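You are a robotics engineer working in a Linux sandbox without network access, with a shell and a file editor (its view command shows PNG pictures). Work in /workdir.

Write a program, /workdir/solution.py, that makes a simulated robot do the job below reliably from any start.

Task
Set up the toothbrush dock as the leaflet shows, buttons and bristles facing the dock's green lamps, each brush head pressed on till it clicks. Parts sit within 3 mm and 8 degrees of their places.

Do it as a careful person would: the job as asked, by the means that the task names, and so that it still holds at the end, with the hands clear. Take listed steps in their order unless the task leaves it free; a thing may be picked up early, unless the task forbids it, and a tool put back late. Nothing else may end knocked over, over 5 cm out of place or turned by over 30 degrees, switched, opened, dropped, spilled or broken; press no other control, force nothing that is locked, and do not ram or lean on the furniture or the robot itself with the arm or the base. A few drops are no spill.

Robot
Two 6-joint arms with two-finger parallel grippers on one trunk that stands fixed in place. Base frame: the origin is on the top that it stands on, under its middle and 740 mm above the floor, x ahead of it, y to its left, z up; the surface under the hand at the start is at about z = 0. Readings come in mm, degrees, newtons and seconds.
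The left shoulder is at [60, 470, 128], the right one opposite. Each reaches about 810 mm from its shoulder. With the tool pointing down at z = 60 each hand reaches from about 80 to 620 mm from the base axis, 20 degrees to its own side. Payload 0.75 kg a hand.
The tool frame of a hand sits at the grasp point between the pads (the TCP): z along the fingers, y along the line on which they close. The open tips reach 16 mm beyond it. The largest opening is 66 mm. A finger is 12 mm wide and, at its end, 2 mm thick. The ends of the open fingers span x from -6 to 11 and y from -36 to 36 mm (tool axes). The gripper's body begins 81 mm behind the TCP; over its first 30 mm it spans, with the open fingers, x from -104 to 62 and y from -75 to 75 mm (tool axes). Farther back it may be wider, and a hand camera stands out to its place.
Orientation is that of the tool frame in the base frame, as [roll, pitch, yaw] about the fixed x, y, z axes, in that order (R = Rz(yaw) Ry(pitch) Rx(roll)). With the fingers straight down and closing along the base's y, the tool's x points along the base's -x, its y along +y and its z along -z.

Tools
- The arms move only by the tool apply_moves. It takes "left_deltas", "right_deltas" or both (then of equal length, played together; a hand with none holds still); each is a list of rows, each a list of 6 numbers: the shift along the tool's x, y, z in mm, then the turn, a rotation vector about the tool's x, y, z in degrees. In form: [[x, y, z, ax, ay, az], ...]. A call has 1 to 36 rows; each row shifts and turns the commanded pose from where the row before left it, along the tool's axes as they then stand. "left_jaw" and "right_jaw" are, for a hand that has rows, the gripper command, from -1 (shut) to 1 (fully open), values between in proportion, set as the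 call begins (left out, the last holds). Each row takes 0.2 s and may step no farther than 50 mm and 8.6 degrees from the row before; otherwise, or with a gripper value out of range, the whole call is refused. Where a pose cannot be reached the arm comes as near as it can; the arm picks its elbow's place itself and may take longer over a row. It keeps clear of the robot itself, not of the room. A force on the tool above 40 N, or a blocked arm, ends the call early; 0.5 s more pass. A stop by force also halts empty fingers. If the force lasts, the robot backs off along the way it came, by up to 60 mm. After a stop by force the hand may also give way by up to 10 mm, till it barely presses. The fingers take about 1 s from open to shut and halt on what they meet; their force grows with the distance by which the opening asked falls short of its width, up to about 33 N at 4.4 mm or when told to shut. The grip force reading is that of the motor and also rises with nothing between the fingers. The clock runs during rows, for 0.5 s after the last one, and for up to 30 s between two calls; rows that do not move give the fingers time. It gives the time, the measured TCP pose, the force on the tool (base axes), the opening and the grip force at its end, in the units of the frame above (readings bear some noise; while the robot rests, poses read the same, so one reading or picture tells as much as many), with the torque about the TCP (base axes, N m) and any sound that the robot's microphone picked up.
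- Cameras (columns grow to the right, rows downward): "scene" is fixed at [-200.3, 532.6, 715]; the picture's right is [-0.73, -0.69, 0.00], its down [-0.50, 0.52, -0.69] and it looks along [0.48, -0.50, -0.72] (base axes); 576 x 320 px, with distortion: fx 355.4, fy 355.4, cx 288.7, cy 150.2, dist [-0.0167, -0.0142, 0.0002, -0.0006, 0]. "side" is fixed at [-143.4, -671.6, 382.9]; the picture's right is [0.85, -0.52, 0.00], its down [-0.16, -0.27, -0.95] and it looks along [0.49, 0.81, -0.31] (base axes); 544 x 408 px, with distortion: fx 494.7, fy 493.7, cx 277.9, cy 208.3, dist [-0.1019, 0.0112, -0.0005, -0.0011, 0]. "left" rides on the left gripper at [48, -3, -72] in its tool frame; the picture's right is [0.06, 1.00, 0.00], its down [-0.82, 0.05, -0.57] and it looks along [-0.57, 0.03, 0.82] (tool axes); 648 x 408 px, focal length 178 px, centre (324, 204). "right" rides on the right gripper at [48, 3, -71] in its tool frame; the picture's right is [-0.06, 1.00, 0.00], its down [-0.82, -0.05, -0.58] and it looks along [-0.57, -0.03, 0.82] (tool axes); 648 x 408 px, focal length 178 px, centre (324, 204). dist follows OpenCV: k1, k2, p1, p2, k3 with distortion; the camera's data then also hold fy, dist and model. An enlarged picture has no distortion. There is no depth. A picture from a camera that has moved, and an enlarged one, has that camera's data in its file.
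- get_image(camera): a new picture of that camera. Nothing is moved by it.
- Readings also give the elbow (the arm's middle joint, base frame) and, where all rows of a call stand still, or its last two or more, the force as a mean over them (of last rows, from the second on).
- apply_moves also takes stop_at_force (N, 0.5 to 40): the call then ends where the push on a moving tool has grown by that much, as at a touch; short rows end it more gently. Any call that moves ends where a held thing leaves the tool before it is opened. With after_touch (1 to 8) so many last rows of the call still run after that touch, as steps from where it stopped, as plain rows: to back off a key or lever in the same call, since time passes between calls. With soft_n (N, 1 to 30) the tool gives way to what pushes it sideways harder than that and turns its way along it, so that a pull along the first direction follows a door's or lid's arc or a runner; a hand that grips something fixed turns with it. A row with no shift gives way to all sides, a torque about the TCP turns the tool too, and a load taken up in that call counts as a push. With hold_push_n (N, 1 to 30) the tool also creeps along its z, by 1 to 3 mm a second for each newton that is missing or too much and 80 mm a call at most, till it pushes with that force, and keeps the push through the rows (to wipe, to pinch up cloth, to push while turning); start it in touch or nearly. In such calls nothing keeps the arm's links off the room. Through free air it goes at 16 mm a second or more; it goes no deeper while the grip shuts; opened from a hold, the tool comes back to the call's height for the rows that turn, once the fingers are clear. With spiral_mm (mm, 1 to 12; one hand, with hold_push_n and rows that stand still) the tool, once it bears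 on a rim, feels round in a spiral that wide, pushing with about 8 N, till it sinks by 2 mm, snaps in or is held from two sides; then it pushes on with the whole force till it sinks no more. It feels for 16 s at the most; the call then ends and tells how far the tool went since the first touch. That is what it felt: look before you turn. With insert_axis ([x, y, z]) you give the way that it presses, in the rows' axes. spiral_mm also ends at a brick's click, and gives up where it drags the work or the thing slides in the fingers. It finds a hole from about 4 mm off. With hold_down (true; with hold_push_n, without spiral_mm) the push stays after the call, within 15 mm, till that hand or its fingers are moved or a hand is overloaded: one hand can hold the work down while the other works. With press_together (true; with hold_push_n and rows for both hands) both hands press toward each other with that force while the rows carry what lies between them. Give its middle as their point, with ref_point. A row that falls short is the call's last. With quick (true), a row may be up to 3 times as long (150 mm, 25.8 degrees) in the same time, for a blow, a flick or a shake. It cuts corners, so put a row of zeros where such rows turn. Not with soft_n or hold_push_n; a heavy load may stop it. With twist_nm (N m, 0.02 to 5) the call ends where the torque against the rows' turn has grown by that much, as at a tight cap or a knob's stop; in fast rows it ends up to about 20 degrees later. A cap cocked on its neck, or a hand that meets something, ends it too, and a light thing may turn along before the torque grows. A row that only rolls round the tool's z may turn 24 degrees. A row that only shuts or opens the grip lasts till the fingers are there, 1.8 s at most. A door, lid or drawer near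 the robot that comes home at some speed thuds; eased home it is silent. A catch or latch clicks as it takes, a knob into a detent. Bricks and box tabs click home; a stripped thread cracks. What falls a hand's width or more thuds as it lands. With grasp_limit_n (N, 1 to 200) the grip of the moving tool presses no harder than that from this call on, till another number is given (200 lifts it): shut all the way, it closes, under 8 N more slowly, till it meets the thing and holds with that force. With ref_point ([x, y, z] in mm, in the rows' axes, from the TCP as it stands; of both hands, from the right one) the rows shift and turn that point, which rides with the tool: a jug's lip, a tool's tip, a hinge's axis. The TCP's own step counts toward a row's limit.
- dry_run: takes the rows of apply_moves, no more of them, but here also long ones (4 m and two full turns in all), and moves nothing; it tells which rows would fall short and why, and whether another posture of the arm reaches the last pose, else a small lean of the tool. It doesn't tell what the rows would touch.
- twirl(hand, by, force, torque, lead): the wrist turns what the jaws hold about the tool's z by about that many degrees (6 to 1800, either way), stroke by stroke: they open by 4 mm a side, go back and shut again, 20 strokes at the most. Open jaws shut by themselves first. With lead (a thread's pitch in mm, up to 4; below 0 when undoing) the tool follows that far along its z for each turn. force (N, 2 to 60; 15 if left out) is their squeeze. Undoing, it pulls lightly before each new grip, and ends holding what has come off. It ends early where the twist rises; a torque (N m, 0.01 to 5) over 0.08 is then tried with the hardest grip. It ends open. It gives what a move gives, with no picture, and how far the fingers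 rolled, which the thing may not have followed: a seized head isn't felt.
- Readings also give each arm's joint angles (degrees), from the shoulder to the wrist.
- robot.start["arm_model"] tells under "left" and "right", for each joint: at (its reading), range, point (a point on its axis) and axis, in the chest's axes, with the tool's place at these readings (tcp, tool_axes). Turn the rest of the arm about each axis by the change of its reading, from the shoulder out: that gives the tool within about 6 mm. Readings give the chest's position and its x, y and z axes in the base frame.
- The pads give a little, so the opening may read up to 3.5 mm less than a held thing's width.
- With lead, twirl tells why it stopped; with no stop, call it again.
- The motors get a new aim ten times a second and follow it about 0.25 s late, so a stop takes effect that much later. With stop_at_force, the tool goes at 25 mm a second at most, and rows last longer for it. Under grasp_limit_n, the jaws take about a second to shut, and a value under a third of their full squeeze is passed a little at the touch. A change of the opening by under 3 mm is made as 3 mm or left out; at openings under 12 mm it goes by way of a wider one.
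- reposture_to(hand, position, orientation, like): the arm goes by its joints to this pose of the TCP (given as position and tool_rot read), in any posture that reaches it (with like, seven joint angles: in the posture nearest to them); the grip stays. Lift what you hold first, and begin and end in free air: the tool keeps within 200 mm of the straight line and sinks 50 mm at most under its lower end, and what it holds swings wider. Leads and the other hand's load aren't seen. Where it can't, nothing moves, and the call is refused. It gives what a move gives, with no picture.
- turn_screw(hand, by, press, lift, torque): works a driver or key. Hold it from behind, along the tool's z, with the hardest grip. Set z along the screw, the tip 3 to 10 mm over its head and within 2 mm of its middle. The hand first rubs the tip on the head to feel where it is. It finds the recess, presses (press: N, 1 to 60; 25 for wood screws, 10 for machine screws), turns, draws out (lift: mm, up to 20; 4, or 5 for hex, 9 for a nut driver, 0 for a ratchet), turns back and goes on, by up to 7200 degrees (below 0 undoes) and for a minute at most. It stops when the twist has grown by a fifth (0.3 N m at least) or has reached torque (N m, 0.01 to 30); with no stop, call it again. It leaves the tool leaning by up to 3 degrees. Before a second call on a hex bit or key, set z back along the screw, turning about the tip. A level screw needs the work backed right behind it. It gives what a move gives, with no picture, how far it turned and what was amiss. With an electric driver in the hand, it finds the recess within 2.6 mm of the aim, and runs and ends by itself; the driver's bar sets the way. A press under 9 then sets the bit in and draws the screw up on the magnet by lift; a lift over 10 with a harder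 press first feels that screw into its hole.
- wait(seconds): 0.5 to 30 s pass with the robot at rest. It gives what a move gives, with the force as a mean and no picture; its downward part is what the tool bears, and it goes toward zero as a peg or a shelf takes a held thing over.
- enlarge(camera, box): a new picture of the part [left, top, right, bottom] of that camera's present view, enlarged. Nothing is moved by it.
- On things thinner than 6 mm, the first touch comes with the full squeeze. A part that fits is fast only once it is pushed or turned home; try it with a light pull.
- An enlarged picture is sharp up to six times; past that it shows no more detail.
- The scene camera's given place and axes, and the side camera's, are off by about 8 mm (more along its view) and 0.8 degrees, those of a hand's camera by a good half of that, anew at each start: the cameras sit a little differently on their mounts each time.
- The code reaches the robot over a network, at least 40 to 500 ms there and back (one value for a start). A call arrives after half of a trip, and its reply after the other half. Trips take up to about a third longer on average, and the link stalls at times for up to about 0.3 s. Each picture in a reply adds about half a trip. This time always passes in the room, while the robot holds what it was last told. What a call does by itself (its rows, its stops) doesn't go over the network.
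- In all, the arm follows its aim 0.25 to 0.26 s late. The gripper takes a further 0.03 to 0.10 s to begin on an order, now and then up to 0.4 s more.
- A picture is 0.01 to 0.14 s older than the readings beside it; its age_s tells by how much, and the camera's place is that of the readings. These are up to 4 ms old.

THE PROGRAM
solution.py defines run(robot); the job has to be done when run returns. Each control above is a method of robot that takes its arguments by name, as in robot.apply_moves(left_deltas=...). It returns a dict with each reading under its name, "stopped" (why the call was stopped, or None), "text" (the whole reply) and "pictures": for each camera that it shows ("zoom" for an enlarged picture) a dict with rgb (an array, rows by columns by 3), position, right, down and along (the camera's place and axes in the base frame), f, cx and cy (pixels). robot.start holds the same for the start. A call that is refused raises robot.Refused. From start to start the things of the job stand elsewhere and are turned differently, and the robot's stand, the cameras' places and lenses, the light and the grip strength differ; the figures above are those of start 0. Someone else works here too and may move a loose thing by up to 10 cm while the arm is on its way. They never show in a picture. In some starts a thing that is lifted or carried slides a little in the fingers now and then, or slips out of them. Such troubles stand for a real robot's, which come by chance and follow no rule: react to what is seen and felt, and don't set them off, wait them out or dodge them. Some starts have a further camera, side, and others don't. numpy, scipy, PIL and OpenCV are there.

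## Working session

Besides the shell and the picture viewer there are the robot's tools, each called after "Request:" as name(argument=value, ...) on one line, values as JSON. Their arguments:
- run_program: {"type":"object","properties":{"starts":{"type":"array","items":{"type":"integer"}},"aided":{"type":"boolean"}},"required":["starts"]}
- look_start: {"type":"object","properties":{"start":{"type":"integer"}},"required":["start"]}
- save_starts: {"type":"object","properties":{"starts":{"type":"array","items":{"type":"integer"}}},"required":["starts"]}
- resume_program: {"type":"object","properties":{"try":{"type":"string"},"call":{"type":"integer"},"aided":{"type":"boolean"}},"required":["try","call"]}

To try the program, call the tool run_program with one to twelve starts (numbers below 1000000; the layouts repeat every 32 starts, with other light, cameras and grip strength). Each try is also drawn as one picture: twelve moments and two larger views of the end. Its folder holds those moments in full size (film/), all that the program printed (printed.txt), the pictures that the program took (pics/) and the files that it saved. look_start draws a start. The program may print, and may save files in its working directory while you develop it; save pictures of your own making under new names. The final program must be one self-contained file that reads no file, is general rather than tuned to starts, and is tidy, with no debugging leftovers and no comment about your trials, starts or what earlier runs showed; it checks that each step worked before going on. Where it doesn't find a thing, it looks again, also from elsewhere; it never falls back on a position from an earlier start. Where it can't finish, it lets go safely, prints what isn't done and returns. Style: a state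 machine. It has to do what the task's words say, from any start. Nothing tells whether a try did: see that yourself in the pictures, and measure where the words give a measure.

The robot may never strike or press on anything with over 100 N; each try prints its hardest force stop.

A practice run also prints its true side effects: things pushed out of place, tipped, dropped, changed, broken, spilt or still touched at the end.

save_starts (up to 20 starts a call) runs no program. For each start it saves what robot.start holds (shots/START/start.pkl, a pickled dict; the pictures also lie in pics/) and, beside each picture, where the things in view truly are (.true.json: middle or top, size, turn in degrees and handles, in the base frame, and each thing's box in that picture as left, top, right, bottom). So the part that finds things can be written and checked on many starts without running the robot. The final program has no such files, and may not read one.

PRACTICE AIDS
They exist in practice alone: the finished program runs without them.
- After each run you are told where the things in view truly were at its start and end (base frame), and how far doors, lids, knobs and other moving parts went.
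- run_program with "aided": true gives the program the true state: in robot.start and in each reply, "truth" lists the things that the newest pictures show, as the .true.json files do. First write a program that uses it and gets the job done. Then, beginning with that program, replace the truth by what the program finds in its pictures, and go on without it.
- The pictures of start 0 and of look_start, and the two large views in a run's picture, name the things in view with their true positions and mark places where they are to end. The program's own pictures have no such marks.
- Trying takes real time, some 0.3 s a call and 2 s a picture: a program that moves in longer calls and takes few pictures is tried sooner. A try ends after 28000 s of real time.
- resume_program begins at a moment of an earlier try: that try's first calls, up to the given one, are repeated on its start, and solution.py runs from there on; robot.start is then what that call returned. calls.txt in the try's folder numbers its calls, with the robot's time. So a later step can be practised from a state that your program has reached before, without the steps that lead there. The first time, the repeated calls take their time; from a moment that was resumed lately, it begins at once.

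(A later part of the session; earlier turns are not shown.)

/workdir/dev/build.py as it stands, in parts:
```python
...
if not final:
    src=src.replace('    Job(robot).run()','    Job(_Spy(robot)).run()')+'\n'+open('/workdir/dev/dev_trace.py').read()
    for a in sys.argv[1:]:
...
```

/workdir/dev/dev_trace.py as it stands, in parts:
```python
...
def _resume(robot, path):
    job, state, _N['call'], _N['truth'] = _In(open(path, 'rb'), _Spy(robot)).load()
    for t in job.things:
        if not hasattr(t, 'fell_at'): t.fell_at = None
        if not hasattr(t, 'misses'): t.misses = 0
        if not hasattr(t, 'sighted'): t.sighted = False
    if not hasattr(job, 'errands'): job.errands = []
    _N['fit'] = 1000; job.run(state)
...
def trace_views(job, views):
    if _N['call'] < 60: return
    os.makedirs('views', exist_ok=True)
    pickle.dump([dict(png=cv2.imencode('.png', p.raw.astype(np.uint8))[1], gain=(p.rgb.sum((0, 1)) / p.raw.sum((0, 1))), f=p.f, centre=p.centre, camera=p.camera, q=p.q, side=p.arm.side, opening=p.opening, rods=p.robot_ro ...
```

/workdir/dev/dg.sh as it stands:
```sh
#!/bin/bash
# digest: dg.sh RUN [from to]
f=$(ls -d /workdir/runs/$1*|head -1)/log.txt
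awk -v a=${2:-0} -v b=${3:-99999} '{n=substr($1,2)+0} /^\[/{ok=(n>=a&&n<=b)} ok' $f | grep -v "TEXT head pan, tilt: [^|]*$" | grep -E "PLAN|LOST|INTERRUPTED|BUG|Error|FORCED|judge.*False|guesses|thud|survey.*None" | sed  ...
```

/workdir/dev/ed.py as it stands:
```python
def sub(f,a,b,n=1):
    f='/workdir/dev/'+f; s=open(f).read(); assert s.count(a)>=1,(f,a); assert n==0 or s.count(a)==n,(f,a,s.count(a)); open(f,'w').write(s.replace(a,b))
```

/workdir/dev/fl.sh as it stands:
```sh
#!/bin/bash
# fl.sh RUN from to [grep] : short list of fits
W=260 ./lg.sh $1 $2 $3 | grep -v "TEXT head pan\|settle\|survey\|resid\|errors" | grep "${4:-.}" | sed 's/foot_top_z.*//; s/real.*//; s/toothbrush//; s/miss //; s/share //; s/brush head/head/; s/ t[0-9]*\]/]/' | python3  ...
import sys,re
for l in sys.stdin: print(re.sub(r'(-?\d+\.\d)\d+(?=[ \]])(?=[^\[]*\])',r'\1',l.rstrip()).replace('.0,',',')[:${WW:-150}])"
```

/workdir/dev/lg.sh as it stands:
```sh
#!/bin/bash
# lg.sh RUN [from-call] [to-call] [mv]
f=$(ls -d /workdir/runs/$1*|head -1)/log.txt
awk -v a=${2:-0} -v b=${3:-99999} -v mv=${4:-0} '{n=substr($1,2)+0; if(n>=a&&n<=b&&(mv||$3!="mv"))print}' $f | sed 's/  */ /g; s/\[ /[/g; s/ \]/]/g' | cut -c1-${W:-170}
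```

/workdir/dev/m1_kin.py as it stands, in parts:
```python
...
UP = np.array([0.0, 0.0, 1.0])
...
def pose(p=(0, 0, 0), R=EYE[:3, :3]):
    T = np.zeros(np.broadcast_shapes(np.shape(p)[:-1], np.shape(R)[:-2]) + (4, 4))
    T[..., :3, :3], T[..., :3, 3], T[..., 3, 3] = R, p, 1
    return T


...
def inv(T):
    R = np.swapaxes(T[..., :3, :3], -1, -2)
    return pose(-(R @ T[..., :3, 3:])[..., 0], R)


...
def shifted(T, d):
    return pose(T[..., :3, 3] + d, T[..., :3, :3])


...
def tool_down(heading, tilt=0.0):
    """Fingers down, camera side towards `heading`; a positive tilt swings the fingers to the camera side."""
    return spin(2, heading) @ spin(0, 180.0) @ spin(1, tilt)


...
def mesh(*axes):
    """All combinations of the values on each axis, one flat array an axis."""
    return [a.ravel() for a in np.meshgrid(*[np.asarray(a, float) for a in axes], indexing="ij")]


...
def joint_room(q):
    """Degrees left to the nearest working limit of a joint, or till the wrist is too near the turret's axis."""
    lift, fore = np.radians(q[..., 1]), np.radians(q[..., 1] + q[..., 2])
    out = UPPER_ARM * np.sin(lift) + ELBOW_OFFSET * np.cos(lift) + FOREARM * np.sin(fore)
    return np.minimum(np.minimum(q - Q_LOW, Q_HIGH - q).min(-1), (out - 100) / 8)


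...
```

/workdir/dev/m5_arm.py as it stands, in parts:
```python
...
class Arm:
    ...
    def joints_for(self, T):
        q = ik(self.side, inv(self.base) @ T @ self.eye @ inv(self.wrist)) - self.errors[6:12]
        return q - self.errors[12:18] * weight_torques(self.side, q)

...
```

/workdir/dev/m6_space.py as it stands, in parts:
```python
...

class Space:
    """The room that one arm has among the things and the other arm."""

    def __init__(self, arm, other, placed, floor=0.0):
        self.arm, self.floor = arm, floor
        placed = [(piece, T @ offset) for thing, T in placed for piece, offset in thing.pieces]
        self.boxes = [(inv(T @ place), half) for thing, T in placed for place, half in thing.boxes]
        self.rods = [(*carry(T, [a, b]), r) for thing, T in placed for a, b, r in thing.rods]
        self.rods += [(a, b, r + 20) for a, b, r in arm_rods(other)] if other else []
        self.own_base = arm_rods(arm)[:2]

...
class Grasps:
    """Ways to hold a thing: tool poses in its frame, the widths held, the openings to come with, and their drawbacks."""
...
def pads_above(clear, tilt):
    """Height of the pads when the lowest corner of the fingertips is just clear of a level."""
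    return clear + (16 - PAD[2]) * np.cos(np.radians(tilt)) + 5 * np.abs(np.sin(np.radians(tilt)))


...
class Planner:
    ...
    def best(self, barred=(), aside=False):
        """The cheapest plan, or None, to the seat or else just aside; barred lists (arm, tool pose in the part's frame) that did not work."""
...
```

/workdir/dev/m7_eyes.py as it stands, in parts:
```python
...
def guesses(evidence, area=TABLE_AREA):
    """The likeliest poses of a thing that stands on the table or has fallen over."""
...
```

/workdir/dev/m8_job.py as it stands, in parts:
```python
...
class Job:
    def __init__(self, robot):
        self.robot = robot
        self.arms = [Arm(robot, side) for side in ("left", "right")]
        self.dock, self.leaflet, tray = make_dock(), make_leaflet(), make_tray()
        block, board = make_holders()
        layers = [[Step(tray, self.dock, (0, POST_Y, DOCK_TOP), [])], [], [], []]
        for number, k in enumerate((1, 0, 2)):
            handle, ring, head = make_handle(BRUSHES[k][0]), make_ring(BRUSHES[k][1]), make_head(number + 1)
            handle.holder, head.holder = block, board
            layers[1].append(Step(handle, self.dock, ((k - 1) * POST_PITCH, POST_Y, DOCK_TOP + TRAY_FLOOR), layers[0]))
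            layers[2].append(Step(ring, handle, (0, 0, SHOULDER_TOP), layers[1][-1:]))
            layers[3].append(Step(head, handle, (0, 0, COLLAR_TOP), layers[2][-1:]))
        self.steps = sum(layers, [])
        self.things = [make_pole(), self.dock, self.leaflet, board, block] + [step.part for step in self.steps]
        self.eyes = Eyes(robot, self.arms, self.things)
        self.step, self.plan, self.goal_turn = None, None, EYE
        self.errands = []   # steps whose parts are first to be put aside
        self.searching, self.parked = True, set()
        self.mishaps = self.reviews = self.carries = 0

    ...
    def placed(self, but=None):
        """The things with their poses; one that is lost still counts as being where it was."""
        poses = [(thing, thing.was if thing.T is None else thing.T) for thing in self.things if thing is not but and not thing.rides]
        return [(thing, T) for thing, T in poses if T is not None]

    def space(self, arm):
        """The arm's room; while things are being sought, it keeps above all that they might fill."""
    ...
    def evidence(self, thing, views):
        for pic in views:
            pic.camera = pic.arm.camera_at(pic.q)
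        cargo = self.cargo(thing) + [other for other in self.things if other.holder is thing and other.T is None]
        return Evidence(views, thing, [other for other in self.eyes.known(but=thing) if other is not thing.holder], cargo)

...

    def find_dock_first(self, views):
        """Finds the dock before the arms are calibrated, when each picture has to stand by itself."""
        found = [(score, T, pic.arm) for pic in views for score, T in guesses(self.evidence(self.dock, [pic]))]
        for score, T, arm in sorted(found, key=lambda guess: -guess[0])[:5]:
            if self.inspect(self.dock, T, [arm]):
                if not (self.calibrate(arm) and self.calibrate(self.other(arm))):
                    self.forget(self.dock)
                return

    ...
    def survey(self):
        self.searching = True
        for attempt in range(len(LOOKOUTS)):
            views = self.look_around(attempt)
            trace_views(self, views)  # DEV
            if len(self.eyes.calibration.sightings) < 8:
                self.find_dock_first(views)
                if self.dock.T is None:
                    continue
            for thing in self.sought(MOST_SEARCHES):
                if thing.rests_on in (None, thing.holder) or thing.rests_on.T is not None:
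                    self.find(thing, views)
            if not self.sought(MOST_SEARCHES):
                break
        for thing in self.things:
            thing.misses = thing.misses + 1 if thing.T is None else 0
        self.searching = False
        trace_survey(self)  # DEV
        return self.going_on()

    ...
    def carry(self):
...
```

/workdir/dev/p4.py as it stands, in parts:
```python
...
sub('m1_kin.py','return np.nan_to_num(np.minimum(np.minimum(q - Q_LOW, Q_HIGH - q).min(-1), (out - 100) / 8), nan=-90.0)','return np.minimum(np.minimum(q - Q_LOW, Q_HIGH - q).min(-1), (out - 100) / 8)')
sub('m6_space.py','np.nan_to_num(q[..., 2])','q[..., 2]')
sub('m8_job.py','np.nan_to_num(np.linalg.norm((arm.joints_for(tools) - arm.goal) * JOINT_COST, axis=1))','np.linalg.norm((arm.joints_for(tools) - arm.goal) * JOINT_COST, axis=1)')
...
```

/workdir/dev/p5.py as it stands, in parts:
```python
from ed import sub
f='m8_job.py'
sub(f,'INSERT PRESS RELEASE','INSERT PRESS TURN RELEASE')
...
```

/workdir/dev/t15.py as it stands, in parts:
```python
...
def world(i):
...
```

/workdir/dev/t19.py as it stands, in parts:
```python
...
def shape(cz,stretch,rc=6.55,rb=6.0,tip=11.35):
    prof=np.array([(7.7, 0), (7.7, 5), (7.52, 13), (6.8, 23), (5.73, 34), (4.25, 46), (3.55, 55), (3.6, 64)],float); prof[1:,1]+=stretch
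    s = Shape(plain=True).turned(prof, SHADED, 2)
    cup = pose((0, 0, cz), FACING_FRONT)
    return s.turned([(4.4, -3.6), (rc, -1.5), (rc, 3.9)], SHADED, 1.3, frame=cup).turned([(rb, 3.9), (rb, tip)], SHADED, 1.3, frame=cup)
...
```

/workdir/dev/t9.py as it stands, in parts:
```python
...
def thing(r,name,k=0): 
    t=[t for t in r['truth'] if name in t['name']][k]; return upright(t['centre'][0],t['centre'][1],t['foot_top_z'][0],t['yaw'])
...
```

```bash
cd /workdir/dev && cat > /tmp/x.py <<'E'
from ed import sub
sub('m6_space.py','''class Space:
    """The room that one arm has among the things and the other arm."""
''','''def wall_behind(leaflet, T):
    """A box for the wall, which may begin right behind the leaflet."""
    return pose((carry(T, leaflet.shape.corners)[:, 0].max() + 500, 0, 0)), np.array([500, 2000, 2000])


class Space:
    """The room that one arm has among the things, the wall and the other arm."""
''')
sub('m6_space.py','''        self.rods = [(*carry(T, [a, b]), r) for thing''','''        self.boxes += [(inv(place), half) for place, half in (wall_behind(thing, T) for thing, T in placed if thing.kind == "leaflet")]
        self.rods = [(*carry(T, [a, b]), r) for thing''')
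sub('m8_job.py','''        poses = [(thing, thing.was if thing.T is None else thing.T) for thing in self.things if thing is not but and not thing.rides]
        return [(thing, T) for thing, T in poses if T is not None]
''','''        poses = [(thing, thing.was if thing.T is None else thing.T) for thing in self.things if thing is not but and not thing.rides]
        poses += [(self.leaflet, self.leaflet_guess)] if self.leaflet.T is None else []
        return [(thing, T) for thing, T in poses if T is not None]
''')
sub('m8_job.py','''        self.searching, self.parked = True, set()
''','''        self.searching, self.parked, self.leaflet_guess = True, set(), None
''')
sub('m8_job.py','''            trace_views(self, views)  # DEV
''','''            trace_views(self, views)  # DEV
            if self.leaflet.T is None:
                self.guess_leaflet(views)
''')
sub('m8_job.py','''    def find_dock_first(self, views):''','''    def guess_leaflet(self, views):
        """Notes where the leaflet roughly stands, a little too near rather than too far, to keep clear of it till it is found."""
        for _, T in guesses(self.evidence(self.leaflet, views))[:1]:
            self.leaflet_guess = shifted(T, (-15, 0, 0))

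    def find_dock_first(self, views):''')
sub('dev_trace.py',"    if not hasattr(job, 'errands')","    if not hasattr(job, 'leaflet_guess'): job.leaflet_guess = None\n    if not hasattr(job, 'errands')")
E
PYTHONPATH=. python3 /tmp/x.py && grep -n "corners" m2_shape.py | head -5 && python3 build.py && python3 t15.py 13 30 1 12 2>&1 | cut -c1-200; for s in 40 41 42 43 44 45; do echo == $s; W=150 ./dg.sh 036_start$s | grep -B2 -A3 "does not go on\|show in the fingers" | cut -c1-170; done
```

```text
8:def box_corners(size, centre):
20:        self.hulls, self.cones, self.corners = [], [], np.zeros((0, 3))
52:        self.corners = np.vstack([self.corners, points])
64:            self.solid(box_corners(np.asarray(size) - 0.6 * fillet, centre))
73:            self.corners = np.vstack([self.corners, carry(frame, box_corners((2 * r, 2 * r, 0), (0, 0, z))[::2])])
2522 lines
13 l0(12) l20(6) l0(5) l0(14)>r0(3) l20(5) r10(2) r0(2) r10(2) r20(5) r0(1) 1s
30 l10(19) l0(3) l0(3) l0(3) l0(2) l20(5) r35(13) r0(12)>l0(1) r10(13)>l0(1) r0(12)>l0(2) 4s
1 l41(35) l0(3) l0(3) l0(3) l0(5) l35(14) r28(10) r28(10) r10(3) r0(13)>l10(2) 3s
12 l20(38)>r10(16) l0(14)>r10(3) l20(13) l0(14)>r10(3) r10(3) r10(3) r10(2) r10(4) r10(4) r10(2) 4s
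== 40
== 41
== 42
== 43
== 44
158 t310 PLAN black handle right cost 2.9 lean 10 q 68. 26. 74. -6. 74. -142. spot None
201 t376 PLAN pink handle left cost 14.1 lean 20 q -43. 26. 75. -18. 77. 79. spot None
224 t414 INTERRUPTED the part does not go on
259 t466 PLAN teal handle left cost 14.3 lean 0 q -46. 19. 84. 2. 79. -63. spot 275. 0. 0. 0. 0. 120.
283 t504 PLAN teal handle right cost 3.4 lean 10 q 69. 30. 68. -8. 80. -121. spot None
314 t556 PLAN green ring right cost 2.4 lean 10 q 67. 51. 50. 3. 72. 165. spot None
== 45
106 t221 guesses drip tray 0.98,412,545,0,0,0,150,0.54,377,566,0,0,0,150,0.41,447,524,0,0,0,150.
108 t224 PLAN drip tray left cost 12.4 lean 0 q 11. 12. 117. 1. 51. 44. spot None
146 t284 INTERRUPTED the part does not go on
172 t321 PLAN black handle left cost 6.2 lean 20 q -15. 18. 88. -14. 88. -46. spot None
180 t333 INTERRUPTED the part doesn't show in the fingers
181 t334 INTERRUPTED stopped in row 1 left hand: the held thing left the tool; the commanded pose is now the measured one
201 t373 guesses black handle 
201 t373 guesses black handle 0.92,192,72,14,-52,91,-91,0.81,312,2,14,-81,-47,47,0.45,-83,-389,14,-11,-122,122,0.34,-116,-523,14,-89,16,-16.
```

```bash
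cd /workdir/dev && WW=190 ./fl.sh 036_start44 210 236 | head -60
```

```text
[210] grip 24.8 26.5
[212] fit 78 pink handle l 0.89 n 122 0.45 sur 0.5 f 252 moved [-0.5 -0.0 0.0 -0.1 0.2 0.1] true [374, 89, 146.0] -69 tilt=1
[212] fit 79 pink handle l 0.89 n 121 0.45 sur 2.3 f 252 moved [-0.5 -0.1 0.0 -0.2 0.1 -0.1] true [374, 89, 146.0] -69 tilt=1
[212] STATE CARRY pink handle
[213] STATE ALIGN pink handle
[213] peek 86.0 25.0
[215] fit 80 pink handle l 0.80 n 109 0.47 sur 2.6 f 252 moved [0.8 0.0 -2.5 0.0 -0.3 -0.2] true [134, -37, 166.0] -91 tilt=0
[215] fit 81 pink handle l 0.81 n 110 0.47 sur 0.7 f 252 moved [0.8 0.0 -2.6 0.1 -0.3 -0.3] true [134, -37, 166.0] -91 tilt=0
[216] fit 82 dock l 1.00 n 103 0.14 sur 0.3 f 394 moved [0.2 -0.2 0.1 -0.0 -0.0 -0.1] true [139, -116, 21.0] -95 tilt=0
[222] fit 83 pink handle l 0.80 n 109 0.43 sur 0.2 f 259 moved [-0.0 0.0 -0.0 0.0 0.0 0.0] true [150, -57, 136.0] -90 tilt=0
[222] fit 84 pink handle l 0.80 n 109 0.41 sur 0.1 f 259 moved [-0.0 0.0 -0.1 0.0 0.1 0.0] true [150, -57, 136.0] -90 tilt=0
[222] align 0 [0.1 0.7 2.2 0.2 -0.1 0.0]
[222] STATE INSERT pink handle
[223] lower 10.5 13.58 [2.3 -3.2 -0.2]
[224] lower 7.5 11.81 [-0.1 -3.9 1.7]
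[224] INTERRUPTED the part does not go on
[224] STATE RECOVER pink handle
[225] STATE CARRY pink handle
[226] STATE ALIGN pink handle
[226] peek 96.0 25.0
[228] fit 85 pink handle l 0.80 n 109 0.41 sur 0.1 f 259 moved [-0.1 0.0 -0.0 0.0 0.0 0.0] true [135, -39, 170.0] -90 tilt=1
[228] fit 86 pink handle l 0.79 n 108 0.40 sur 0.0 f 259 moved [-0.1 0.0 -0.0 0.0 0.0 0.0] true [135, -39, 170.0] -90 tilt=1
[229] fit 87 dock l 1.00 n 103 0.15 sur 0.3 f 398 moved [-0.1 0.0 0.1 -0.0 -0.0 -0.0] true [139, -116, 21.0] -95 tilt=0
[236] fit 88 pink handle l 0.79 n 107 0.45 sur 0.1 f 259 moved [-0.1 0.0 -0.0 0.0 0.1 0.0] true [150, -57, 143.0] -91 tilt=1
[236] fit 89 pink handle l 0.78 n 106 0.43 sur 0.0 f 259 moved [-0.0 0.0 -0.0 0.0 0.1 0.0] true [150, -57, 143.0] -91 tilt=1
[236] align 0 [1.4 1.2 9.0 0.4 -0.4 -0.1]
```

```bash
cd /workdir/dev && WW=190 ./fl.sh 036_start45 128 166 | grep -v "settle" | head -60
```

```text
[128] fit 37 drip tray l 0.96 n 240 0.35 sur 0.1 f 239 moved [0.0 0. 0. -0.0 -0.0 -0.] true [231, -64, 55.0] -53 tilt=0
[128] fit 38 drip tray l 0.96 n 239 0.34 sur 0.0 f 239 moved [0.0 -0. 0. -0.0 -0.0 -0.0] true [231, -64, 55.0] -53 tilt=0
[128] align 0 [-0.1 0.6 1.1 -0.0 0.1 0.0]
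[131] fit 39 drip tray l 0.96 n 242 0.34 sur 5.3 f 239 moved [-0.0 0.0 -5.3 0.0 -0.2 -0.1] true [231, -63, 49.0] -53 tilt=0
[131] fit 40 drip tray l 0.96 n 242 0.31 sur 1.4 f 239 moved [-0.0 0.0 -5.4 -0.0 -0.1 -0.1] true [231, -63, 49.0] -53 tilt=0
[131] STATE CARRY drip tray
[132] STATE ALIGN drip tray
[132] peek 75.0 25.0
[134] fit 41 drip tray l 0.92 n 232 0.41 sur 0.1 f 244 moved [0.0 -0.0 0.0 -0.0 -0.0 0.0] true [236, -37, 88.0] -53 tilt=1
[134] fit 42 drip tray l 0.92 n 232 0.40 sur 0.0 f 244 moved [0.0 -0.0 0.0 -0.0 -0.0 0.0] true [236, -37, 88.0] -53 tilt=1
[135] fit 43 dock l 1.00 n 79 0.12 sur 0.2 f 289 moved [-0.2 -0.1 0.1 -0.0 0.0 0.0] true [226, -66, 21.0] -53 tilt=0
[142] fit 44 drip tray l 0.94 n 235 0.32 sur 0.1 f 244 moved [0.0 -0. -0.0 -0.0 0.0 -0.0] true [231, -64, 56.0] -53 tilt=0
[142] fit 45 drip tray l 0.93 n 233 0.32 sur 0.0 f 244 moved [0.0 -0.0 -0.0 -0.0 0.0 -0.0] true [231, -64, 56.0] -53 tilt=0
[142] align 0 [-0.6 0.1 2.1 0.0 0.2 -0.0]
[144] fit 46 drip tray l 0.98 n 245 0.35 sur 0.1 f 244 moved [-0. 0.0 0.0 -0.0 -0.0 0.0] true [231, -63, 54.0] -53 tilt=0
[144] fit 47 drip tray l 0.97 n 243 0.35 sur 0.0 f 244 moved [-0. 0.0 0.0 -0.0 -0.0 0.0] true [231, -63, 54.0] -53 tilt=0
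[144] align 1 [-0.0 -0.0 0.0 -0.0 -0.1 0.2]
[144] STATE INSERT drip tray
[145] lower 14.5 17.74 [0. -0.5 0.1]
[146] lower 11.5 16.65 [-0.6 1.7 7.8]
[146] INTERRUPTED the part does not go on
[146] STATE RECOVER drip tray
[147] STATE CARRY drip tray
[148] STATE ALIGN drip tray
[148] peek 77.0 25.0
[150] fit 48 drip tray l 0.94 n 236 0.40 sur 0.1 f 244 moved [0.0 -0.0 -0.0 0.0 -0.1 -0.] true [234, -38, 88.0] -53 tilt=1
[150] fit 49 drip tray l 0.94 n 236 0.45 sur 0.1 f 244 moved [-0.1 -0.0 -0.1 0.0 -0.1 0.0] true [234, -38, 88.0] -53 tilt=1
[151] fit 50 dock l 1.00 n 85 0.13 sur 0.2 f 290 moved [0.2 -0.1 0.0 -0.0 -0.0 0.0] true [226, -66, 21.0] -53 tilt=0
[158] fit 51 drip tray l 0.96 n 240 0.35 sur 0.1 f 244 moved [-0.0 0.0 -0.0 -0.0 0.0 -0.0] true [231, -63, 54.0] -53 tilt=0
[158] fit 52 drip tray l 0.95 n 239 0.37 sur 0.0 f 244 moved [-0.0 0.0 -0.0 -0.0 0.0 -0.0] true [231, -63, 54.0] -53 tilt=0
[158] align 0 [0.0 -0.7 -0.4 -0.0 0.0 -0.0]
[161] fit 53 drip tray l 0.97 n 244 0.38 sur 0.1 f 244 moved [-0. -0. 0.0 -0. -0.0 0.0] true [231, -63, 54.0] -53 tilt=0
[161] fit 54 drip tray l 0.97 n 244 0.38 sur 0.0 f 244 moved [-0.0 -0. 0.0 0. -0.0 0.0] true [231, -63, 54.0] -53 tilt=0
[161] align 1 [0.2 0.0 -0.6 -0.1 -0.1 0.1]
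[161] STATE INSERT drip tray
[162] lower 14.5 15.27 [-0.7 -0.3 1.4]
[163] lower 11.5 11.79 [-0.6 -0.7 0.8]
[164] lower 0.5 0.87 [-0.5 -0.2 0.3]
[165] lower -2.5 0.27 [0.1 -0.9 9.8]
[165] STATE RELEASE drip tray
```

```bash
cd /workdir/dev && W=230 ./lg.sh 036_start44 217 246 1 | grep "mv\|TEXT\|align\|lower" | cut -c1-230
```

```text
[217 t404] mv l 3 [161. -57. 212.] err [-0.1 -0.97 0.97 0.09 -0.58 0.18] cmd [0. -1.13 0.39 -0.26 -0.35 0.06] q [-73. 35. 43. -17. 97. 67.] F [-1. 5. -3.] w 24.5 
[218 t406] mv l 5 [162. -56. 177.] err [-0.1 -0.73 0.09 -0.14 -0.05 0.25] cmd [0. -2.47 0.27 -0.28 -0.31 0.37] q [-73. 34. 53. -16. 90. 69.] F [1. -5. 1.] w 24.5 
[219 t407] mv l 4 [159. -57. 171.] err [0.15 -0.64 0.64 -0.04 -0.47 -0.13] cmd [0.19 -2.81 0.87 -0.47 -0.76 0.14] q [-74. 33. 54. -17. 88. 70.] F [3. -6. 1.] w 24.5 
[220 t409] mv l 5 [159. -54. 172.] err [-0.02 0.31 -0.89 0.08 0.37 -0.18] cmd [0.12 -2.31 -0.21 -0.38 -0.24 -0.] q [-73. 32. 56. -17. 87. 70.] F [2. -6. -1.] w 24.5 
[221 t411] mv l 5 [160. -55. 176.] err [-0.01 0.32 -0.08 -0.1 0.04 -0.03] cmd [0.13 -2.17 0.19 -0.52 -0.4 0.07] q [-73. 32. 55. -17. 88. 70.] F [2. -4. -0.] w 24.5 
[222 t411] align 0 [0.11 0.71 2.26 0.26 -0.14 0.06]
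[223 t412] mv l 3 [161. -55. 169.] err [-0.06 0.24 0.21 -0.23 -0.14 -0.03] cmd [0.07 -2.24 0.49 -0.66 -0.58 0.07] q [-73. 32. 56. -17. 87. 70.] F [2. -3. -0.] w 24.5 
[223 t412] lower 10.5 13.58 [2.3 -3.2 -0.2]
[224 t414] mv l 2 [161. -56. 167.] err [-0.04 0.3 0.29 -0.06 -0.17 0.13] cmd [0.09 -2.18 0.57 -0.49 -0.61 0.23] q [-73. 32. 57. -17. 86. 70.] F [-0. -4. 2.] w 24.5 
[224 t414] lower 7.5 11.81 [-0.1 -3.9 1.7]
[225 t416] mv l 7 [160. -54. 219.] err [-0.07 0.18 -1.08 0.05 0.25 -0.49] cmd [-0.03 0.02 -1.66 -0.29 0.47 -0.61] q [-73. 35. 43. -17. 98. 67.] F [-2. 5. -2.] w 24.5 
[226 t417] mv l 2 [161. -56. 211.] err [-0.07 -0.3 -0.37 0.03 0.13 -0.07] cmd [-0.01 -2.05 -0.19 -0.1 -0.13 0.05] q [-73. 35. 45. -17. 96. 67.] F [2. -6. 0.] w 24.5 
[227 t418] mv l 3 [145. -38. 209.] err [0.06 -0.88 0.4 -0.36 -0.12 0.1] cmd [-0.04 -2.54 0.58 -0.34 -0.37 0.22] q [-75. 28. 56. -16. 92. 67.] F [2. -7. -0.] w 24.5 
[230 t420] mv l 3 [161. -56. 212.] err [-0.02 -0.86 0.83 -0.07 -0.62 -0.1] cmd [0.08 -1.02 0.24 -0.42 -0.39 -0.22] q [-73. 35. 44. -17. 97. 67.] F [-2. 5. -3.] w 24.5 
[231 t422] mv l 5 [162. -56. 177.] err [-0.19 -0.65 -0.18 -0.01 0.13 -0.23] cmd [-0.09 -2.39 -0.01 -0.17 -0.13 -0.11] q [-73. 34. 53. -17. 90. 70.] F [1. -6. 0.] w 24.5 
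[232 t423] mv l 4 [161. -56. 171.] err [-0.06 -0.47 0.26 0.01 -0.25 0.23] cmd [-0.07 -2.6 0.33 -0.35 -0.42 0.21] q [-73. 33. 55. -17. 88. 70.] F [2. -6. 0.] w 24.5 
[233 t425] mv l 5 [159. -56. 174.] err [0.14 0.1 -0.09 -0.02 0.18 0.01] cmd [0.09 -2.36 0.16 -0.37 -0.17 0.15] q [-73. 33. 55. -17. 88. 70.] F [1. -6. 0.] w 24.5 
[234 t427] mv l 5 [159. -54. 174.] err [0.11 0.44 -0.65 -0.08 0.26 -0.09] cmd [0.11 -1.97 -0.45 -0.44 -0.01 0.06] q [-73. 32. 56. -17. 87. 70.] F [1. -6. -0.] w 24.5 
[235 t428] mv l 5 [161. -56. 182.] err [0.02 0.27 1.21 -0.18 -0.85 0.12] cmd [0.07 -1.94 1.12 -0.58 -1. 0.23] q [-73. 32. 54. -17. 89. 70.] F [1. -2. -0.] w 24.5 
[236 t428] align 0 [1.48 1.25 9.09 0.49 -0.44 -0.19]
[237 t431] mv l 5 [161. -56. 178.] err [0.08 0.02 0.85 -0.28 -0.61 0.05] cmd [0.14 -2.2 0.76 -0.68 -0.76 0.15] q [-73. 33. 55. -17. 88. 70.] F [1. -5. 0.] w 24.5 
[238 t432] mv l 5 [160. -55. 174.] err [-0.07 0.02 0.07 0.23 -0.09 -0.17] cmd [0.04 -2.18 0.57 -0.36 -0.67 -0.03] q [-73. 33. 55. -17. 88. 70.] F [1. -4. 1.] w 24.5 
[239 t432] align 1 [0.34 -0.9 0.05 -0.21 -0.11 -0.13]
[240 t435] mv l 5 [160. -56. 172.] err [-0.05 -0.1 -0.17 0.35 0.15 -0.07] cmd [0.07 -2.31 0.34 -0.24 -0.42 0.07] q [-73. 33. 56. -17. 88. 70.] F [2. -5. -0.] w 24.5 
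[241 t436] mv l 5 [161. -55. 171.] err [-0.05 0.06 -0.65 0.03 0.48 -0.05] cmd [0.03 -2.21 -0.26 -0.32 0.01 0.04] q [-73. 33. 56. -17. 87. 70.] F [0. -5. -0.] w 24.5 
[242 t438] mv l 5 [160. -55. 173.] err [0.05 0.09 -0.26 -0.11 0.12 -0.3] cmd [0.11 -2.15 -0.17 -0.44 -0.14 -0.23] q [-73. 33. 56. -17. 88. 70.] F [2. -6. -1.] w 24.5 
[243 t438] align 2 [-0.23 -0.33 -0.79 0.11 -0. -0.3]
[244 t440] mv l 3 [160. -55. 166.] err [0.07 0.23 -0.46 -0.12 0.23 -0.14] cmd [0.12 -2.02 -0.37 -0.46 -0.02 -0.07] q [-73. 32. 57. -17. 86. 71.] F [1. -5. -1.] w 24.5 
[244 t440] lower 10.5 9.98 [1. -4.9 -0.7]
[245 t441] mv l 2 [160. -55. 164.] err [0.02 0.26 -0.3 -0.08 0.2 -0.02] cmd [0.08 -1.98 -0.21 -0.41 -0.06 0.05] q [-73. 32. 58. -17. 86. 71.] F [1. -5. -0.] w 24.5 
[245 t441] lower 7.5 8.2 [0.7 -5.3 -0.3]
[246 t442] mv l 3 [160. -54. 155.] err [0.06 0.3 -0.62 -0.15 0.36 -0.01] cmd [0.12 -1.7 -0.52 -0.48 0.11 0.06] q [-73. 32. 59. -17. 84. 71.] F [2. -5. -0.] w 24.5 
[246 t442] lower 0.5 -0.24 [2.4 -5.3 -0.3]
```

Request:
run_program(starts=[49,46,47,48,50,51,52,53], aided=true)

```text
start 49: the program ran to its end; ended at 310 s after 129 calls; force stops 0; side effects: none; picture: runs/037_start49/film.png
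truly, at the start (base frame, mm): toothbrush dock middle [110.0, 126.0, 21.0], turned -178.0 degrees; drip tray middle [-102.0, 254.0, 8.0], turned -151.0 degrees; pink toothbrush handle middle [299.0, 283.0, 93.0], turned -41.0 degrees; yellow name ring middle [-37.0, -207.0, 5.0], turned -47.0 degrees; black toothbrush handle middle [225.0, 390.0, 93.0], turned -77.0 degrees; green name ring middle [69.0, -271.0, 5.0], turned -16.0 degrees; teal toothbrush handle middle [262.0, 337.0, 93.0], turned -47.0 degrees; orange name ring middle [185.0, -43.0, 5.0], turned -167.0 degrees; brush head middle [255.0, -134.0, 50.0], turned -97.0 degrees; brush head middle [249.0, -188.0, 50.0], turned -97.0 degrees; brush head middle [242.0, -243.0, 50.0], turned -97.0 degrees; handle block middle [262.0, 337.0, 12.0], turned -55.0 degrees; peg board middle [250.0, -188.0, 14.0], turned -97.0 degrees; leaflet middle [472.0, 92.0, 133.0], turned -91.0 degrees
truly, at the end (base frame, mm): toothbrush dock middle [110.0, 126.0, 21.0], turned -178.0 degrees; drip tray middle [-102.0, 254.0, 8.0], turned -151.0 degrees; pink toothbrush handle middle [299.0, 283.0, 93.0], turned -41.0 degrees; yellow name ring middle [-37.0, -207.0, 5.0], turned -47.0 degrees; black toothbrush handle middle [225.0, 390.0, 93.0], turned -77.0 degrees; green name ring middle [69.0, -271.0, 5.0], turned -16.0 degrees; teal toothbrush handle middle [262.0, 337.0, 93.0], turned -47.0 degrees; orange name ring middle [185.0, -43.0, 5.0], turned -167.0 degrees; brush head middle [255.0, -134.0, 50.0], turned -97.0 degrees; brush head middle [249.0, -188.0, 50.0], turned -97.0 degrees; brush head middle [242.0, -243.0, 50.0], turned -97.0 degrees; handle block middle [262.0, 337.0, 12.0], turned -55.0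 degrees; peg board middle [250.0, -188.0, 14.0], turned -97.0 degrees
Not in place: drip tray, black handle, pink handle, teal handle, green ring, yellow ring, orange ring, brush head 1, brush head 2, brush head 3

start 46: the program ran to its end; ended at 707 s after 471 calls; force stops 0; side effects: none; picture: runs/037_start46/film.png
truly, at the start (base frame, mm): toothbrush dock middle [173.0, 139.0, 21.0], turned 128.0 degrees; drip tray middle [226.0, 358.0, 8.0], turned -68.0 degrees; pink toothbrush handle middle [360.0, 290.0, 93.0], turned -100.0 degrees; yellow name ring middle [415.0, 125.0, 5.0], turned 113.0 degrees; black toothbrush handle middle [413.0, 409.0, 93.0], turned -136.0 degrees; green name ring middle [365.0, 50.0, 5.0], turned -96.0 degrees; teal toothbrush handle middle [386.0, 350.0, 93.0], turned -106.0 degrees; orange name ring middle [360.0, 2.0, 5.0], turned -59.0 degrees; brush head middle [249.0, -94.0, 50.0], turned -86.0 degrees; brush head middle [253.0, -149.0, 50.0], turned -86.0 degrees; brush head middle [257.0, -204.0, 50.0], turned -86.0 degrees; handle block middle [386.0, 350.0, 12.0], turned -114.0 degrees; peg board middle [255.0, -149.0, 14.0], turned -86.0 degrees; leaflet middle [590.0, 138.0, 133.0], turned -85.0 degrees
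truly, at the end (base frame, mm): toothbrush dock middle [173.0, 139.0, 21.0], turned 128.0 degrees; drip tray middle [170.0, 135.0, 32.0], turned -52.0 degrees; pink toothbrush handle middle [206.0, 88.0, 116.0], turned 129.0 degrees; yellow name ring middle [206.0, 88.0, 173.0], turned 90.0 degrees; black toothbrush handle middle [169.0, 136.0, 116.0], turned 129.0 degrees; green name ring middle [169.0, 136.0, 173.0], turned -38.0 degrees; teal toothbrush handle middle [132.0, 183.0, 116.0], turned 128.0 degrees; orange name ring middle [132.0, 183.0, 173.0], turned -80.0 degrees; brush head middle [208.0, 90.0, 216.0], turned 128.0 degrees; brush head middle [134.0, 184.0, 215.0], turned 126.0 degrees; brush head middle [170.0, 137.0, 215.0], turned 128.0 degrees; handle block middle [383.0, 351.0, 12.0], turned -114.0 degrees; peg board middle [255.0, -152.0, 14.0], turned -86.0 degrees
The dock is set up.

start 47: the program ran to its end; ended at 839 s after 514 calls; force stops 0; side effects: none; picture: runs/037_start47/film.png
truly, at the start (base frame, mm): toothbrush dock middle [186.0, 90.0, 21.0], turned 13.0 degrees; drip tray middle [396.0, 287.0, 8.0], turned 82.0 degrees; pink toothbrush handle middle [486.0, 104.0, 93.0], turned -86.0 degrees; yellow name ring middle [181.0, -218.0, 5.0], turned -108.0 degrees; black toothbrush handle middle [508.0, 232.0, 93.0], turned -122.0 degrees; green name ring middle [403.0, -230.0, 5.0], turned 81.0 degrees; teal toothbrush handle middle [497.0, 168.0, 93.0], turned -92.0 degrees; orange name ring middle [425.0, -6.0, 5.0], turned -107.0 degrees; brush head middle [287.0, -119.0, 50.0], turned -83.0 degrees; brush head middle [294.0, -174.0, 50.0], turned -83.0 degrees; brush head middle [302.0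, -228.0, 50.0], turned -83.0 degrees; peg board middle [296.0, -173.0, 14.0], turned -83.0 degrees; handle block middle [497.0, 168.0, 12.0], turned -100.0 degrees; leaflet middle [672.0, -70.0, 133.0], turned -88.0 degrees
truly, at the end (base frame, mm): toothbrush dock middle [186.0, 90.0, 21.0], turned 13.0 degrees; drip tray middle [185.0, 95.0, 32.0], turned 13.0 degrees; pink toothbrush handle middle [127.0, 82.0, 116.0], turned 13.0 degrees; yellow name ring middle [127.0, 81.0, 173.0], turned -123.0 degrees; black toothbrush handle middle [185.0, 95.0, 116.0], turned 15.0 degrees; green name ring middle [185.0, 95.0, 173.0], turned -44.0 degrees; teal toothbrush handle middle [244.0, 109.0, 116.0], turned 12.0 degrees; orange name ring middle [243.0, 109.0, 173.0], turned -83.0 degrees; brush head middle [127.0, 80.0, 215.0], turned 15.0 degrees; brush head middle [244.0, 107.0, 215.0], turned 14.0 degrees; brush head middle [186.0, 93.0, 215.0], turned 15.0 degrees; peg board middle [294.0, -180.0, 14.0], turned -83.0 degrees
The dock is set up.

start 48: the program ran to its end; ended at 1161 s after 655 calls; force stops 0; side effects: none; picture: runs/037_start48/film.png
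truly, at the start (base frame, mm): toothbrush dock middle [505.0, 56.0, 21.0], turned 90.0 degrees; drip tray middle [190.0, -148.0, 8.0], turned -19.0 degrees; pink toothbrush handle middle [329.0, 103.0, 93.0], turned -104.0 degrees; yellow name ring middle [304.0, -311.0, 5.0], turned 120.0 degrees; black toothbrush handle middle [391.0, 218.0, 93.0], turned -140.0 degrees; green name ring middle [337.0, -51.0, 5.0], turned 133.0 degrees; teal toothbrush handle middle [360.0, 160.0, 93.0], turned -110.0 degrees; orange name ring middle [206.0, -405.0, 5.0], turned 128.0 degrees; brush head middle [480.0, -181.0, 50.0], turned -70.0 degrees; brush head middle [499.0, -233.0, 50.0], turned -70.0 degrees; brush head middle [517.0, -285.0, 50.0], turned -70.0 degrees; handle block middle [360.0, 160.0, 12.0], turned -118.0 degrees; peg board middle [501.0, -232.0, 14.0], turned -70.0 degrees; leaflet middle [671.0, -139.0, 133.0], turned -91.0 degrees
truly, at the end (base frame, mm): toothbrush dock middle [505.0, 56.0, 21.0], turned 90.0 degrees; drip tray middle [499.0, 56.0, 32.0], turned -90.0 degrees; pink toothbrush handle middle [500.0, -4.0, 116.0], turned 89.0 degrees; yellow name ring middle [500.0, -4.0, 173.0], turned 21.0 degrees; black toothbrush handle middle [500.0, 57.0, 116.0], turned 88.0 degrees; green name ring middle [500.0, 57.0, 173.0], turned 91.0 degrees; teal toothbrush handle middle [499.0, 116.0, 116.0], turned 90.0 degrees; orange name ring middle [499.0, 116.0, 173.0], turned -142.0 degrees; brush head middle [502.0, 57.0, 215.0], turned 89.0 degrees; brush head middle [502.0, -4.0, 215.0], turned 91.0 degrees; brush head middle [501.0, 116.0, 215.0], turned 90.0 degrees; handle block middle [359.0, 161.0, 12.0], turned -117.0 degrees
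The dock is set up.

start 50: the program ran to its end; ended at 760 s after 460 calls; force stops 0; side effects: none; picture: runs/037_start50/film.png
truly, at the start (base frame, mm): toothbrush dock middle [222.0, 119.0, 21.0], turned -89.0 degrees; drip tray middle [15.0, 205.0, 8.0], turned -32.0 degrees; pink toothbrush handle middle [366.0, 209.0, 93.0], turned -70.0 degrees; yellow name ring middle [60.0, -53.0, 5.0], turned 87.0 degrees; black toothbrush handle middle [353.0, 339.0, 93.0], turned -106.0 degrees; green name ring middle [275.0, -120.0, 5.0], turned 55.0 degrees; teal toothbrush handle middle [360.0, 274.0, 93.0], turned -76.0 degrees; orange name ring middle [340.0, 103.0, 5.0], turned 132.0 degrees; brush head middle [171.0, -134.0, 50.0], turned -82.0 degrees; brush head middle [178.0, -188.0, 50.0], turned -82.0 degrees; brush head middle [186.0, -243.0, 50.0], turned -82.0 degrees; leaflet middle [537.0, 17.0, 133.0], turned -91.0 degrees; peg board middle [180.0, -188.0, 14.0], turned -82.0 degrees; handle block middle [360.0, 274.0, 12.0], turned -84.0 degrees
truly, at the end (base frame, mm): toothbrush dock middle [222.0, 119.0, 21.0], turned -89.0 degrees; drip tray middle [228.0, 119.0, 32.0], turned 91.0 degrees; pink toothbrush handle middle [226.0, 179.0, 116.0], turned -89.0 degrees; yellow name ring middle [226.0, 179.0, 173.0], turned 87.0 degrees; black toothbrush handle middle [228.0, 120.0, 116.0], turned -88.0 degrees; green name ring middle [228.0, 120.0, 173.0], turned 177.0 degrees; teal toothbrush handle middle [229.0, 59.0, 116.0], turned -89.0 degrees; orange name ring middle [228.0, 59.0, 173.0], turned 123.0 degrees; brush head middle [227.0, 59.0, 215.0], turned -88.0 degrees; brush head middle [224.0, 179.0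, 215.0], turned -91.0 degrees; brush head middle [226.0, 120.0, 215.0], turned -88.0 degrees; handle block middle [359.0, 274.0, 12.0], turned -84.0 degrees; peg board middle [178.0, -190.0, 14.0], turned -82.0 degrees
The dock is set up.

start 51: the program ran to its end; ended at 799 s after 482 calls; force stops 0; side effects: none; picture: runs/037_start51/film.png
truly, at the start (base frame, mm): toothbrush dock middle [227.0, 47.0, 21.0], turned 29.0 degrees; drip tray middle [200.0, 257.0, 8.0], turned 102.0 degrees; pink toothbrush handle middle [464.0, 85.0, 93.0], turned -76.0 degrees; yellow name ring middle [453.0, -149.0, 5.0], turned 100.0 degrees; black toothbrush handle middle [464.0, 215.0, 93.0], turned -112.0 degrees; green name ring middle [299.0, -277.0, 5.0], turned -163.0 degrees; teal toothbrush handle middle [464.0, 150.0, 93.0], turned -82.0 degrees; orange name ring middle [413.0, 6.0, 5.0], turned -112.0 degrees; brush head middle [509.0, -215.0, 50.0], turned -96.0 degrees; brush head middle [503.0, -269.0, 50.0], turned -96.0 degrees; brush head middle [497.0, -324.0, 50.0], turned -96.0 degrees; peg board middle [505.0, -269.0, 14.0], turned -96.0 degrees; leaflet middle [676.0, -20.0, 133.0], turned -89.0 degrees; handle block middle [464.0, 150.0, 12.0], turned -90.0 degrees
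truly, at the end (base frame, mm): toothbrush dock middle [227.0, 47.0, 21.0], turned 29.0 degrees; drip tray middle [224.0, 52.0, 32.0], turned 29.0 degrees; pink toothbrush handle middle [172.0, 22.0, 116.0], turned 29.0 degrees; yellow name ring middle [172.0, 23.0, 173.0], turned 180.0 degrees; black toothbrush handle middle [225.0, 51.0, 116.0], turned 31.0 degrees; green name ring middle [225.0, 51.0, 173.0], turned 167.0 degrees; teal toothbrush handle middle [277.0, 81.0, 116.0], turned 29.0 degrees; orange name ring middle [277.0, 81.0, 173.0], turned -125.0 degrees; brush head middle [173.0, 21.0, 215.0], turned 30.0 degrees; brush head middle [278.0, 79.0, 215.0], turned 29.0 degrees; brush head middle [226.0, 49.0, 215.0], turned 31.0 degrees; peg board middle [499.0, -275.0, 14.0], turned -96.0 degrees
The dock is set up.

start 52: the program ran to its end; ended at 997 s after 486 calls; force stops 0; side effects: none; picture: runs/037_start52/film.png
truly, at the start (base frame, mm): toothbrush dock middle [365.0, 177.0, 21.0], turned -21.0 degrees; drip tray middle [222.0, 404.0, 8.0], turned -132.0 degrees; pink toothbrush handle middle [382.0, 354.0, 93.0], turned -96.0 degrees; yellow name ring middle [143.0, 9.0, 5.0], turned -139.0 degrees; black toothbrush handle middle [427.0, 476.0, 93.0], turned -132.0 degrees; green name ring middle [365.0, 27.0, 5.0], turned -90.0 degrees; teal toothbrush handle middle [404.0, 415.0, 93.0], turned -102.0 degrees; orange name ring middle [276.0, 30.0, 5.0], turned 11.0 degrees; brush head middle [474.0, -48.0, 50.0], turned -95.0 degrees; brush head middle [469.0, -102.0, 50.0], turned -95.0 degrees; brush head middle [464.0, -157.0, 50.0], turned -95.0 degrees; handle block middle [404.0, 415.0, 12.0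], turned -110.0 degrees; peg board middle [471.0, -103.0, 14.0], turned -95.0 degrees
truly, at the end (base frame, mm): toothbrush dock middle [365.0, 177.0, 21.0], turned -21.0 degrees; drip tray middle [368.0, 182.0, 32.0], turned 159.0 degrees; pink toothbrush handle middle [311.0, 203.0, 116.0], turned -22.0 degrees; yellow name ring middle [311.0, 204.0, 173.0], turned -162.0 degrees; black toothbrush handle middle [367.0, 182.0, 116.0], turned -20.0 degrees; green name ring middle [367.0, 182.0, 173.0], turned -72.0 degrees; teal toothbrush handle middle [423.0, 160.0, 116.0], turned -21.0 degrees; orange name ring middle [423.0, 160.0, 173.0], turned 31.0 degrees; brush head middle [422.0, 158.0, 215.0], turned -20.0 degrees; brush head middle [310.0, 202.0, 215.0], turned -22.0 degrees; brush head middle [367.0, 180.0, 216.0], turned -22.0 degrees; handle block middle [403.0, 416.0, 12.0], turned -110.0 degrees
The dock is set up.

start 53: the program ran to its end; ended at 831 s after 479 calls; force stops 0; side effects: none; picture: runs/037_start53/film.png
truly, at the start (base frame, mm): toothbrush dock middle [292.0, 87.0, 21.0], turned -179.0 degrees; drip tray middle [73.0, 240.0, 8.0], turned -28.0 degrees; pink toothbrush handle middle [284.0, 279.0, 93.0], turned -110.0 degrees; yellow name ring middle [107.0, 8.0, 5.0], turned -6.0 degrees; black toothbrush handle middle [357.0, 387.0, 93.0], turned -146.0 degrees; green name ring middle [135.0, 70.0, 5.0], turned -31.0 degrees; teal toothbrush handle middle [321.0, 333.0, 93.0], turned -116.0 degrees; orange name ring middle [170.0, -95.0, 5.0], turned -150.0 degrees; brush head middle [334.0, -47.0, 50.0], turned -85.0 degrees; brush head middle [339.0, -101.0, 50.0], turned -85.0 degrees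; brush head middle [343.0, -156.0, 50.0], turned -85.0 degrees; peg board middle [341.0, -101.0, 14.0], turned -85.0 degrees; handle block middle [321.0, 333.0, 12.0], turned -124.0 degrees; leaflet middle [514.0, 100.0, 133.0], turned -90.0 degrees
truly, at the end (base frame, mm): toothbrush dock middle [292.0, 87.0, 21.0], turned -179.0 degrees; drip tray middle [293.0, 82.0, 32.0], turned 1.0 degrees; pink toothbrush handle middle [352.0, 84.0, 116.0], turned -178.0 degrees; yellow name ring middle [352.0, 84.0, 173.0], turned 22.0 degrees; black toothbrush handle middle [292.0, 82.0, 116.0], turned -178.0 degrees; green name ring middle [291.0, 82.0, 173.0], turned 22.0 degrees; teal toothbrush handle middle [232.0, 81.0, 116.0], turned -178.0 degrees; orange name ring middle [232.0, 80.0, 173.0], turned -148.0 degrees; brush head middle [352.0, 86.0, 215.0], turned -178.0 degrees; brush head middle [232.0, 82.0, 215.0], turned -176.0 degrees; brush head middle [292.0, 84.0, 215.0], turned -179.0 degrees; handle block middle [318.0, 334.0, 12.0], turned -124.0 degrees
The dock is set up.
```

```bash
cd /workdir/dev && cat > t64.py <<'E'
from t15 import *
np.set_printoptions(precision=1,suppress=True,linewidth=200)
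for lay in (17,3):
  arms,dock,tray,H,G,B,things=world(lay)
  for part in [tray]+G:
    others=[(t,t.T) for t in things if t is not part]
    p=Planner(arms,others,part,None).best(aside=True)
    print(lay,part.name,part.T[:2,3],'plan',p and round(p.cost,1))
    if p: continue
    if part.kind=='ring':
        h,t=mesh(np.arange(-180,180,4),np.arange(-60,61,3)); g=Grasps(tool_down(h,t),np.outer(pads_above(1.8,t),UP),23,28,0); info=np.column_stack([h,t])
    else:
        x,y,h,t=mesh((-76,-60,-40,40,60,76),(0,-26.8,26.8),(0,180),np.arange(-60,61,3)); g=Grasps(tool_down(h,t),np.column_stack([x,y,pads_above(3.5,t)]),23,np.where(y==0,66,16),0); info=np.column_stack([x,y,h,t])
        x,y,h,t=mesh((-84.8,84.8),(0,-15,15),(90,-90),np.arange(-60,61,3)); g+=Grasps(tool_down(h,t),np.column_stack([x,y,pads_above(3.5,t)]),23,16,0); info=np.vstack([info,np.column_stack([x,y,h,t])])
    for arm in arms:
        q=arm.joints_for(part.T@g.tools); room=joint_room(q); sp=Space(arm,None,others)
        gaps=np.zeros((len(q),3))
        for o in np.unique(g.opening):
            r=g.opening==o; a=sp.gaps(q[r],o,tips_may_touch=True); gaps[r]=np.column_stack([a[:,0],a[:,1:3].min(1),a[:,3:].min(1)])
        m=np.minimum(room*4,gaps.min(1))
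        for k in np.argsort(-m)[:2]:
            if m[k]>-60: print('   ',arm.side,info[k],'q',q[k].round(),'room',room[k].round(1),'gaps table/base/other',gaps[k])
E
python3 t64.py
```

```text
17 drip tray [-102.  254.] plan None
    left [-76.   26.8 180.  -39. ] q [-77. -13. 162. -68.  41. 131.] room -2.4 gaps table/base/other [14.9  3.5 60. ]
    left [-76.   26.8   0.   36. ] q [-78. -14. 162. -64.  39. -54.] room -2.4 gaps table/base/other [13.6  0.8 60. ]
    right [-76.   26.8 180.  -51. ] q [  86.   78.   11.   46.  116. -111.] room -9.8 gaps table/base/other [  6.2  60.  -17.8]
    right [-76.   26.8   0.   51. ] q [ 86.  78.  11.  46. 116.  68.] room -9.9 gaps table/base/other [ -0.8  60.  -24.8]
17 yellow ring [ -37. -207.] plan None
    left [-108.   60.] q [-83.  75.  22. -61.  71. -93.] room -7.3 gaps table/base/other [-24.   60.   37.6]
    left [ 72. -60.] q [-84.  76.  20. -60.  71.  85.] room -7.6 gaps table/base/other [-7.3 60.  36.6]
    right [ 32. -51.] q [  75.    8.  147.   71.   55. -149.] room 1.1 gaps table/base/other [ 9.1 57.9 17. ]
    right [ 28. -51.] q [  75.    7.  149.   75.   53. -150.] room 1.0 gaps table/base/other [ 9.1 54.2 12.3]
17 green ring [  69. -271.] plan 14.5
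17 orange ring [185. -43.] plan 11.9
3 drip tray [ 11. 271.] plan 27.2
3 yellow ring [-144.  -42.] plan None
3 green ring [-80.  76.] plan None
    left [36. 60.] q [-84.  28. 120. -79.  61. -37.] room -7.5 gaps table/base/other [-24.   60.  -24.2]
    left [40. 60.] q [-84.  27. 123. -83.  59. -35.] room -7.9 gaps table/base/other [-24.   60.  -16.8]
    right [28. 60.] q [86. 60. 52. 58. 87. 65.] room -9.5 gaps table/base/other [-24.   60.  -39.2]
    right [32. 60.] q [86. 64. 45. 57. 92. 67.] room -9.8 gaps table/base/other [-24.   60.  -31.7]
3 orange ring [   1. -159.] plan 29.1
```

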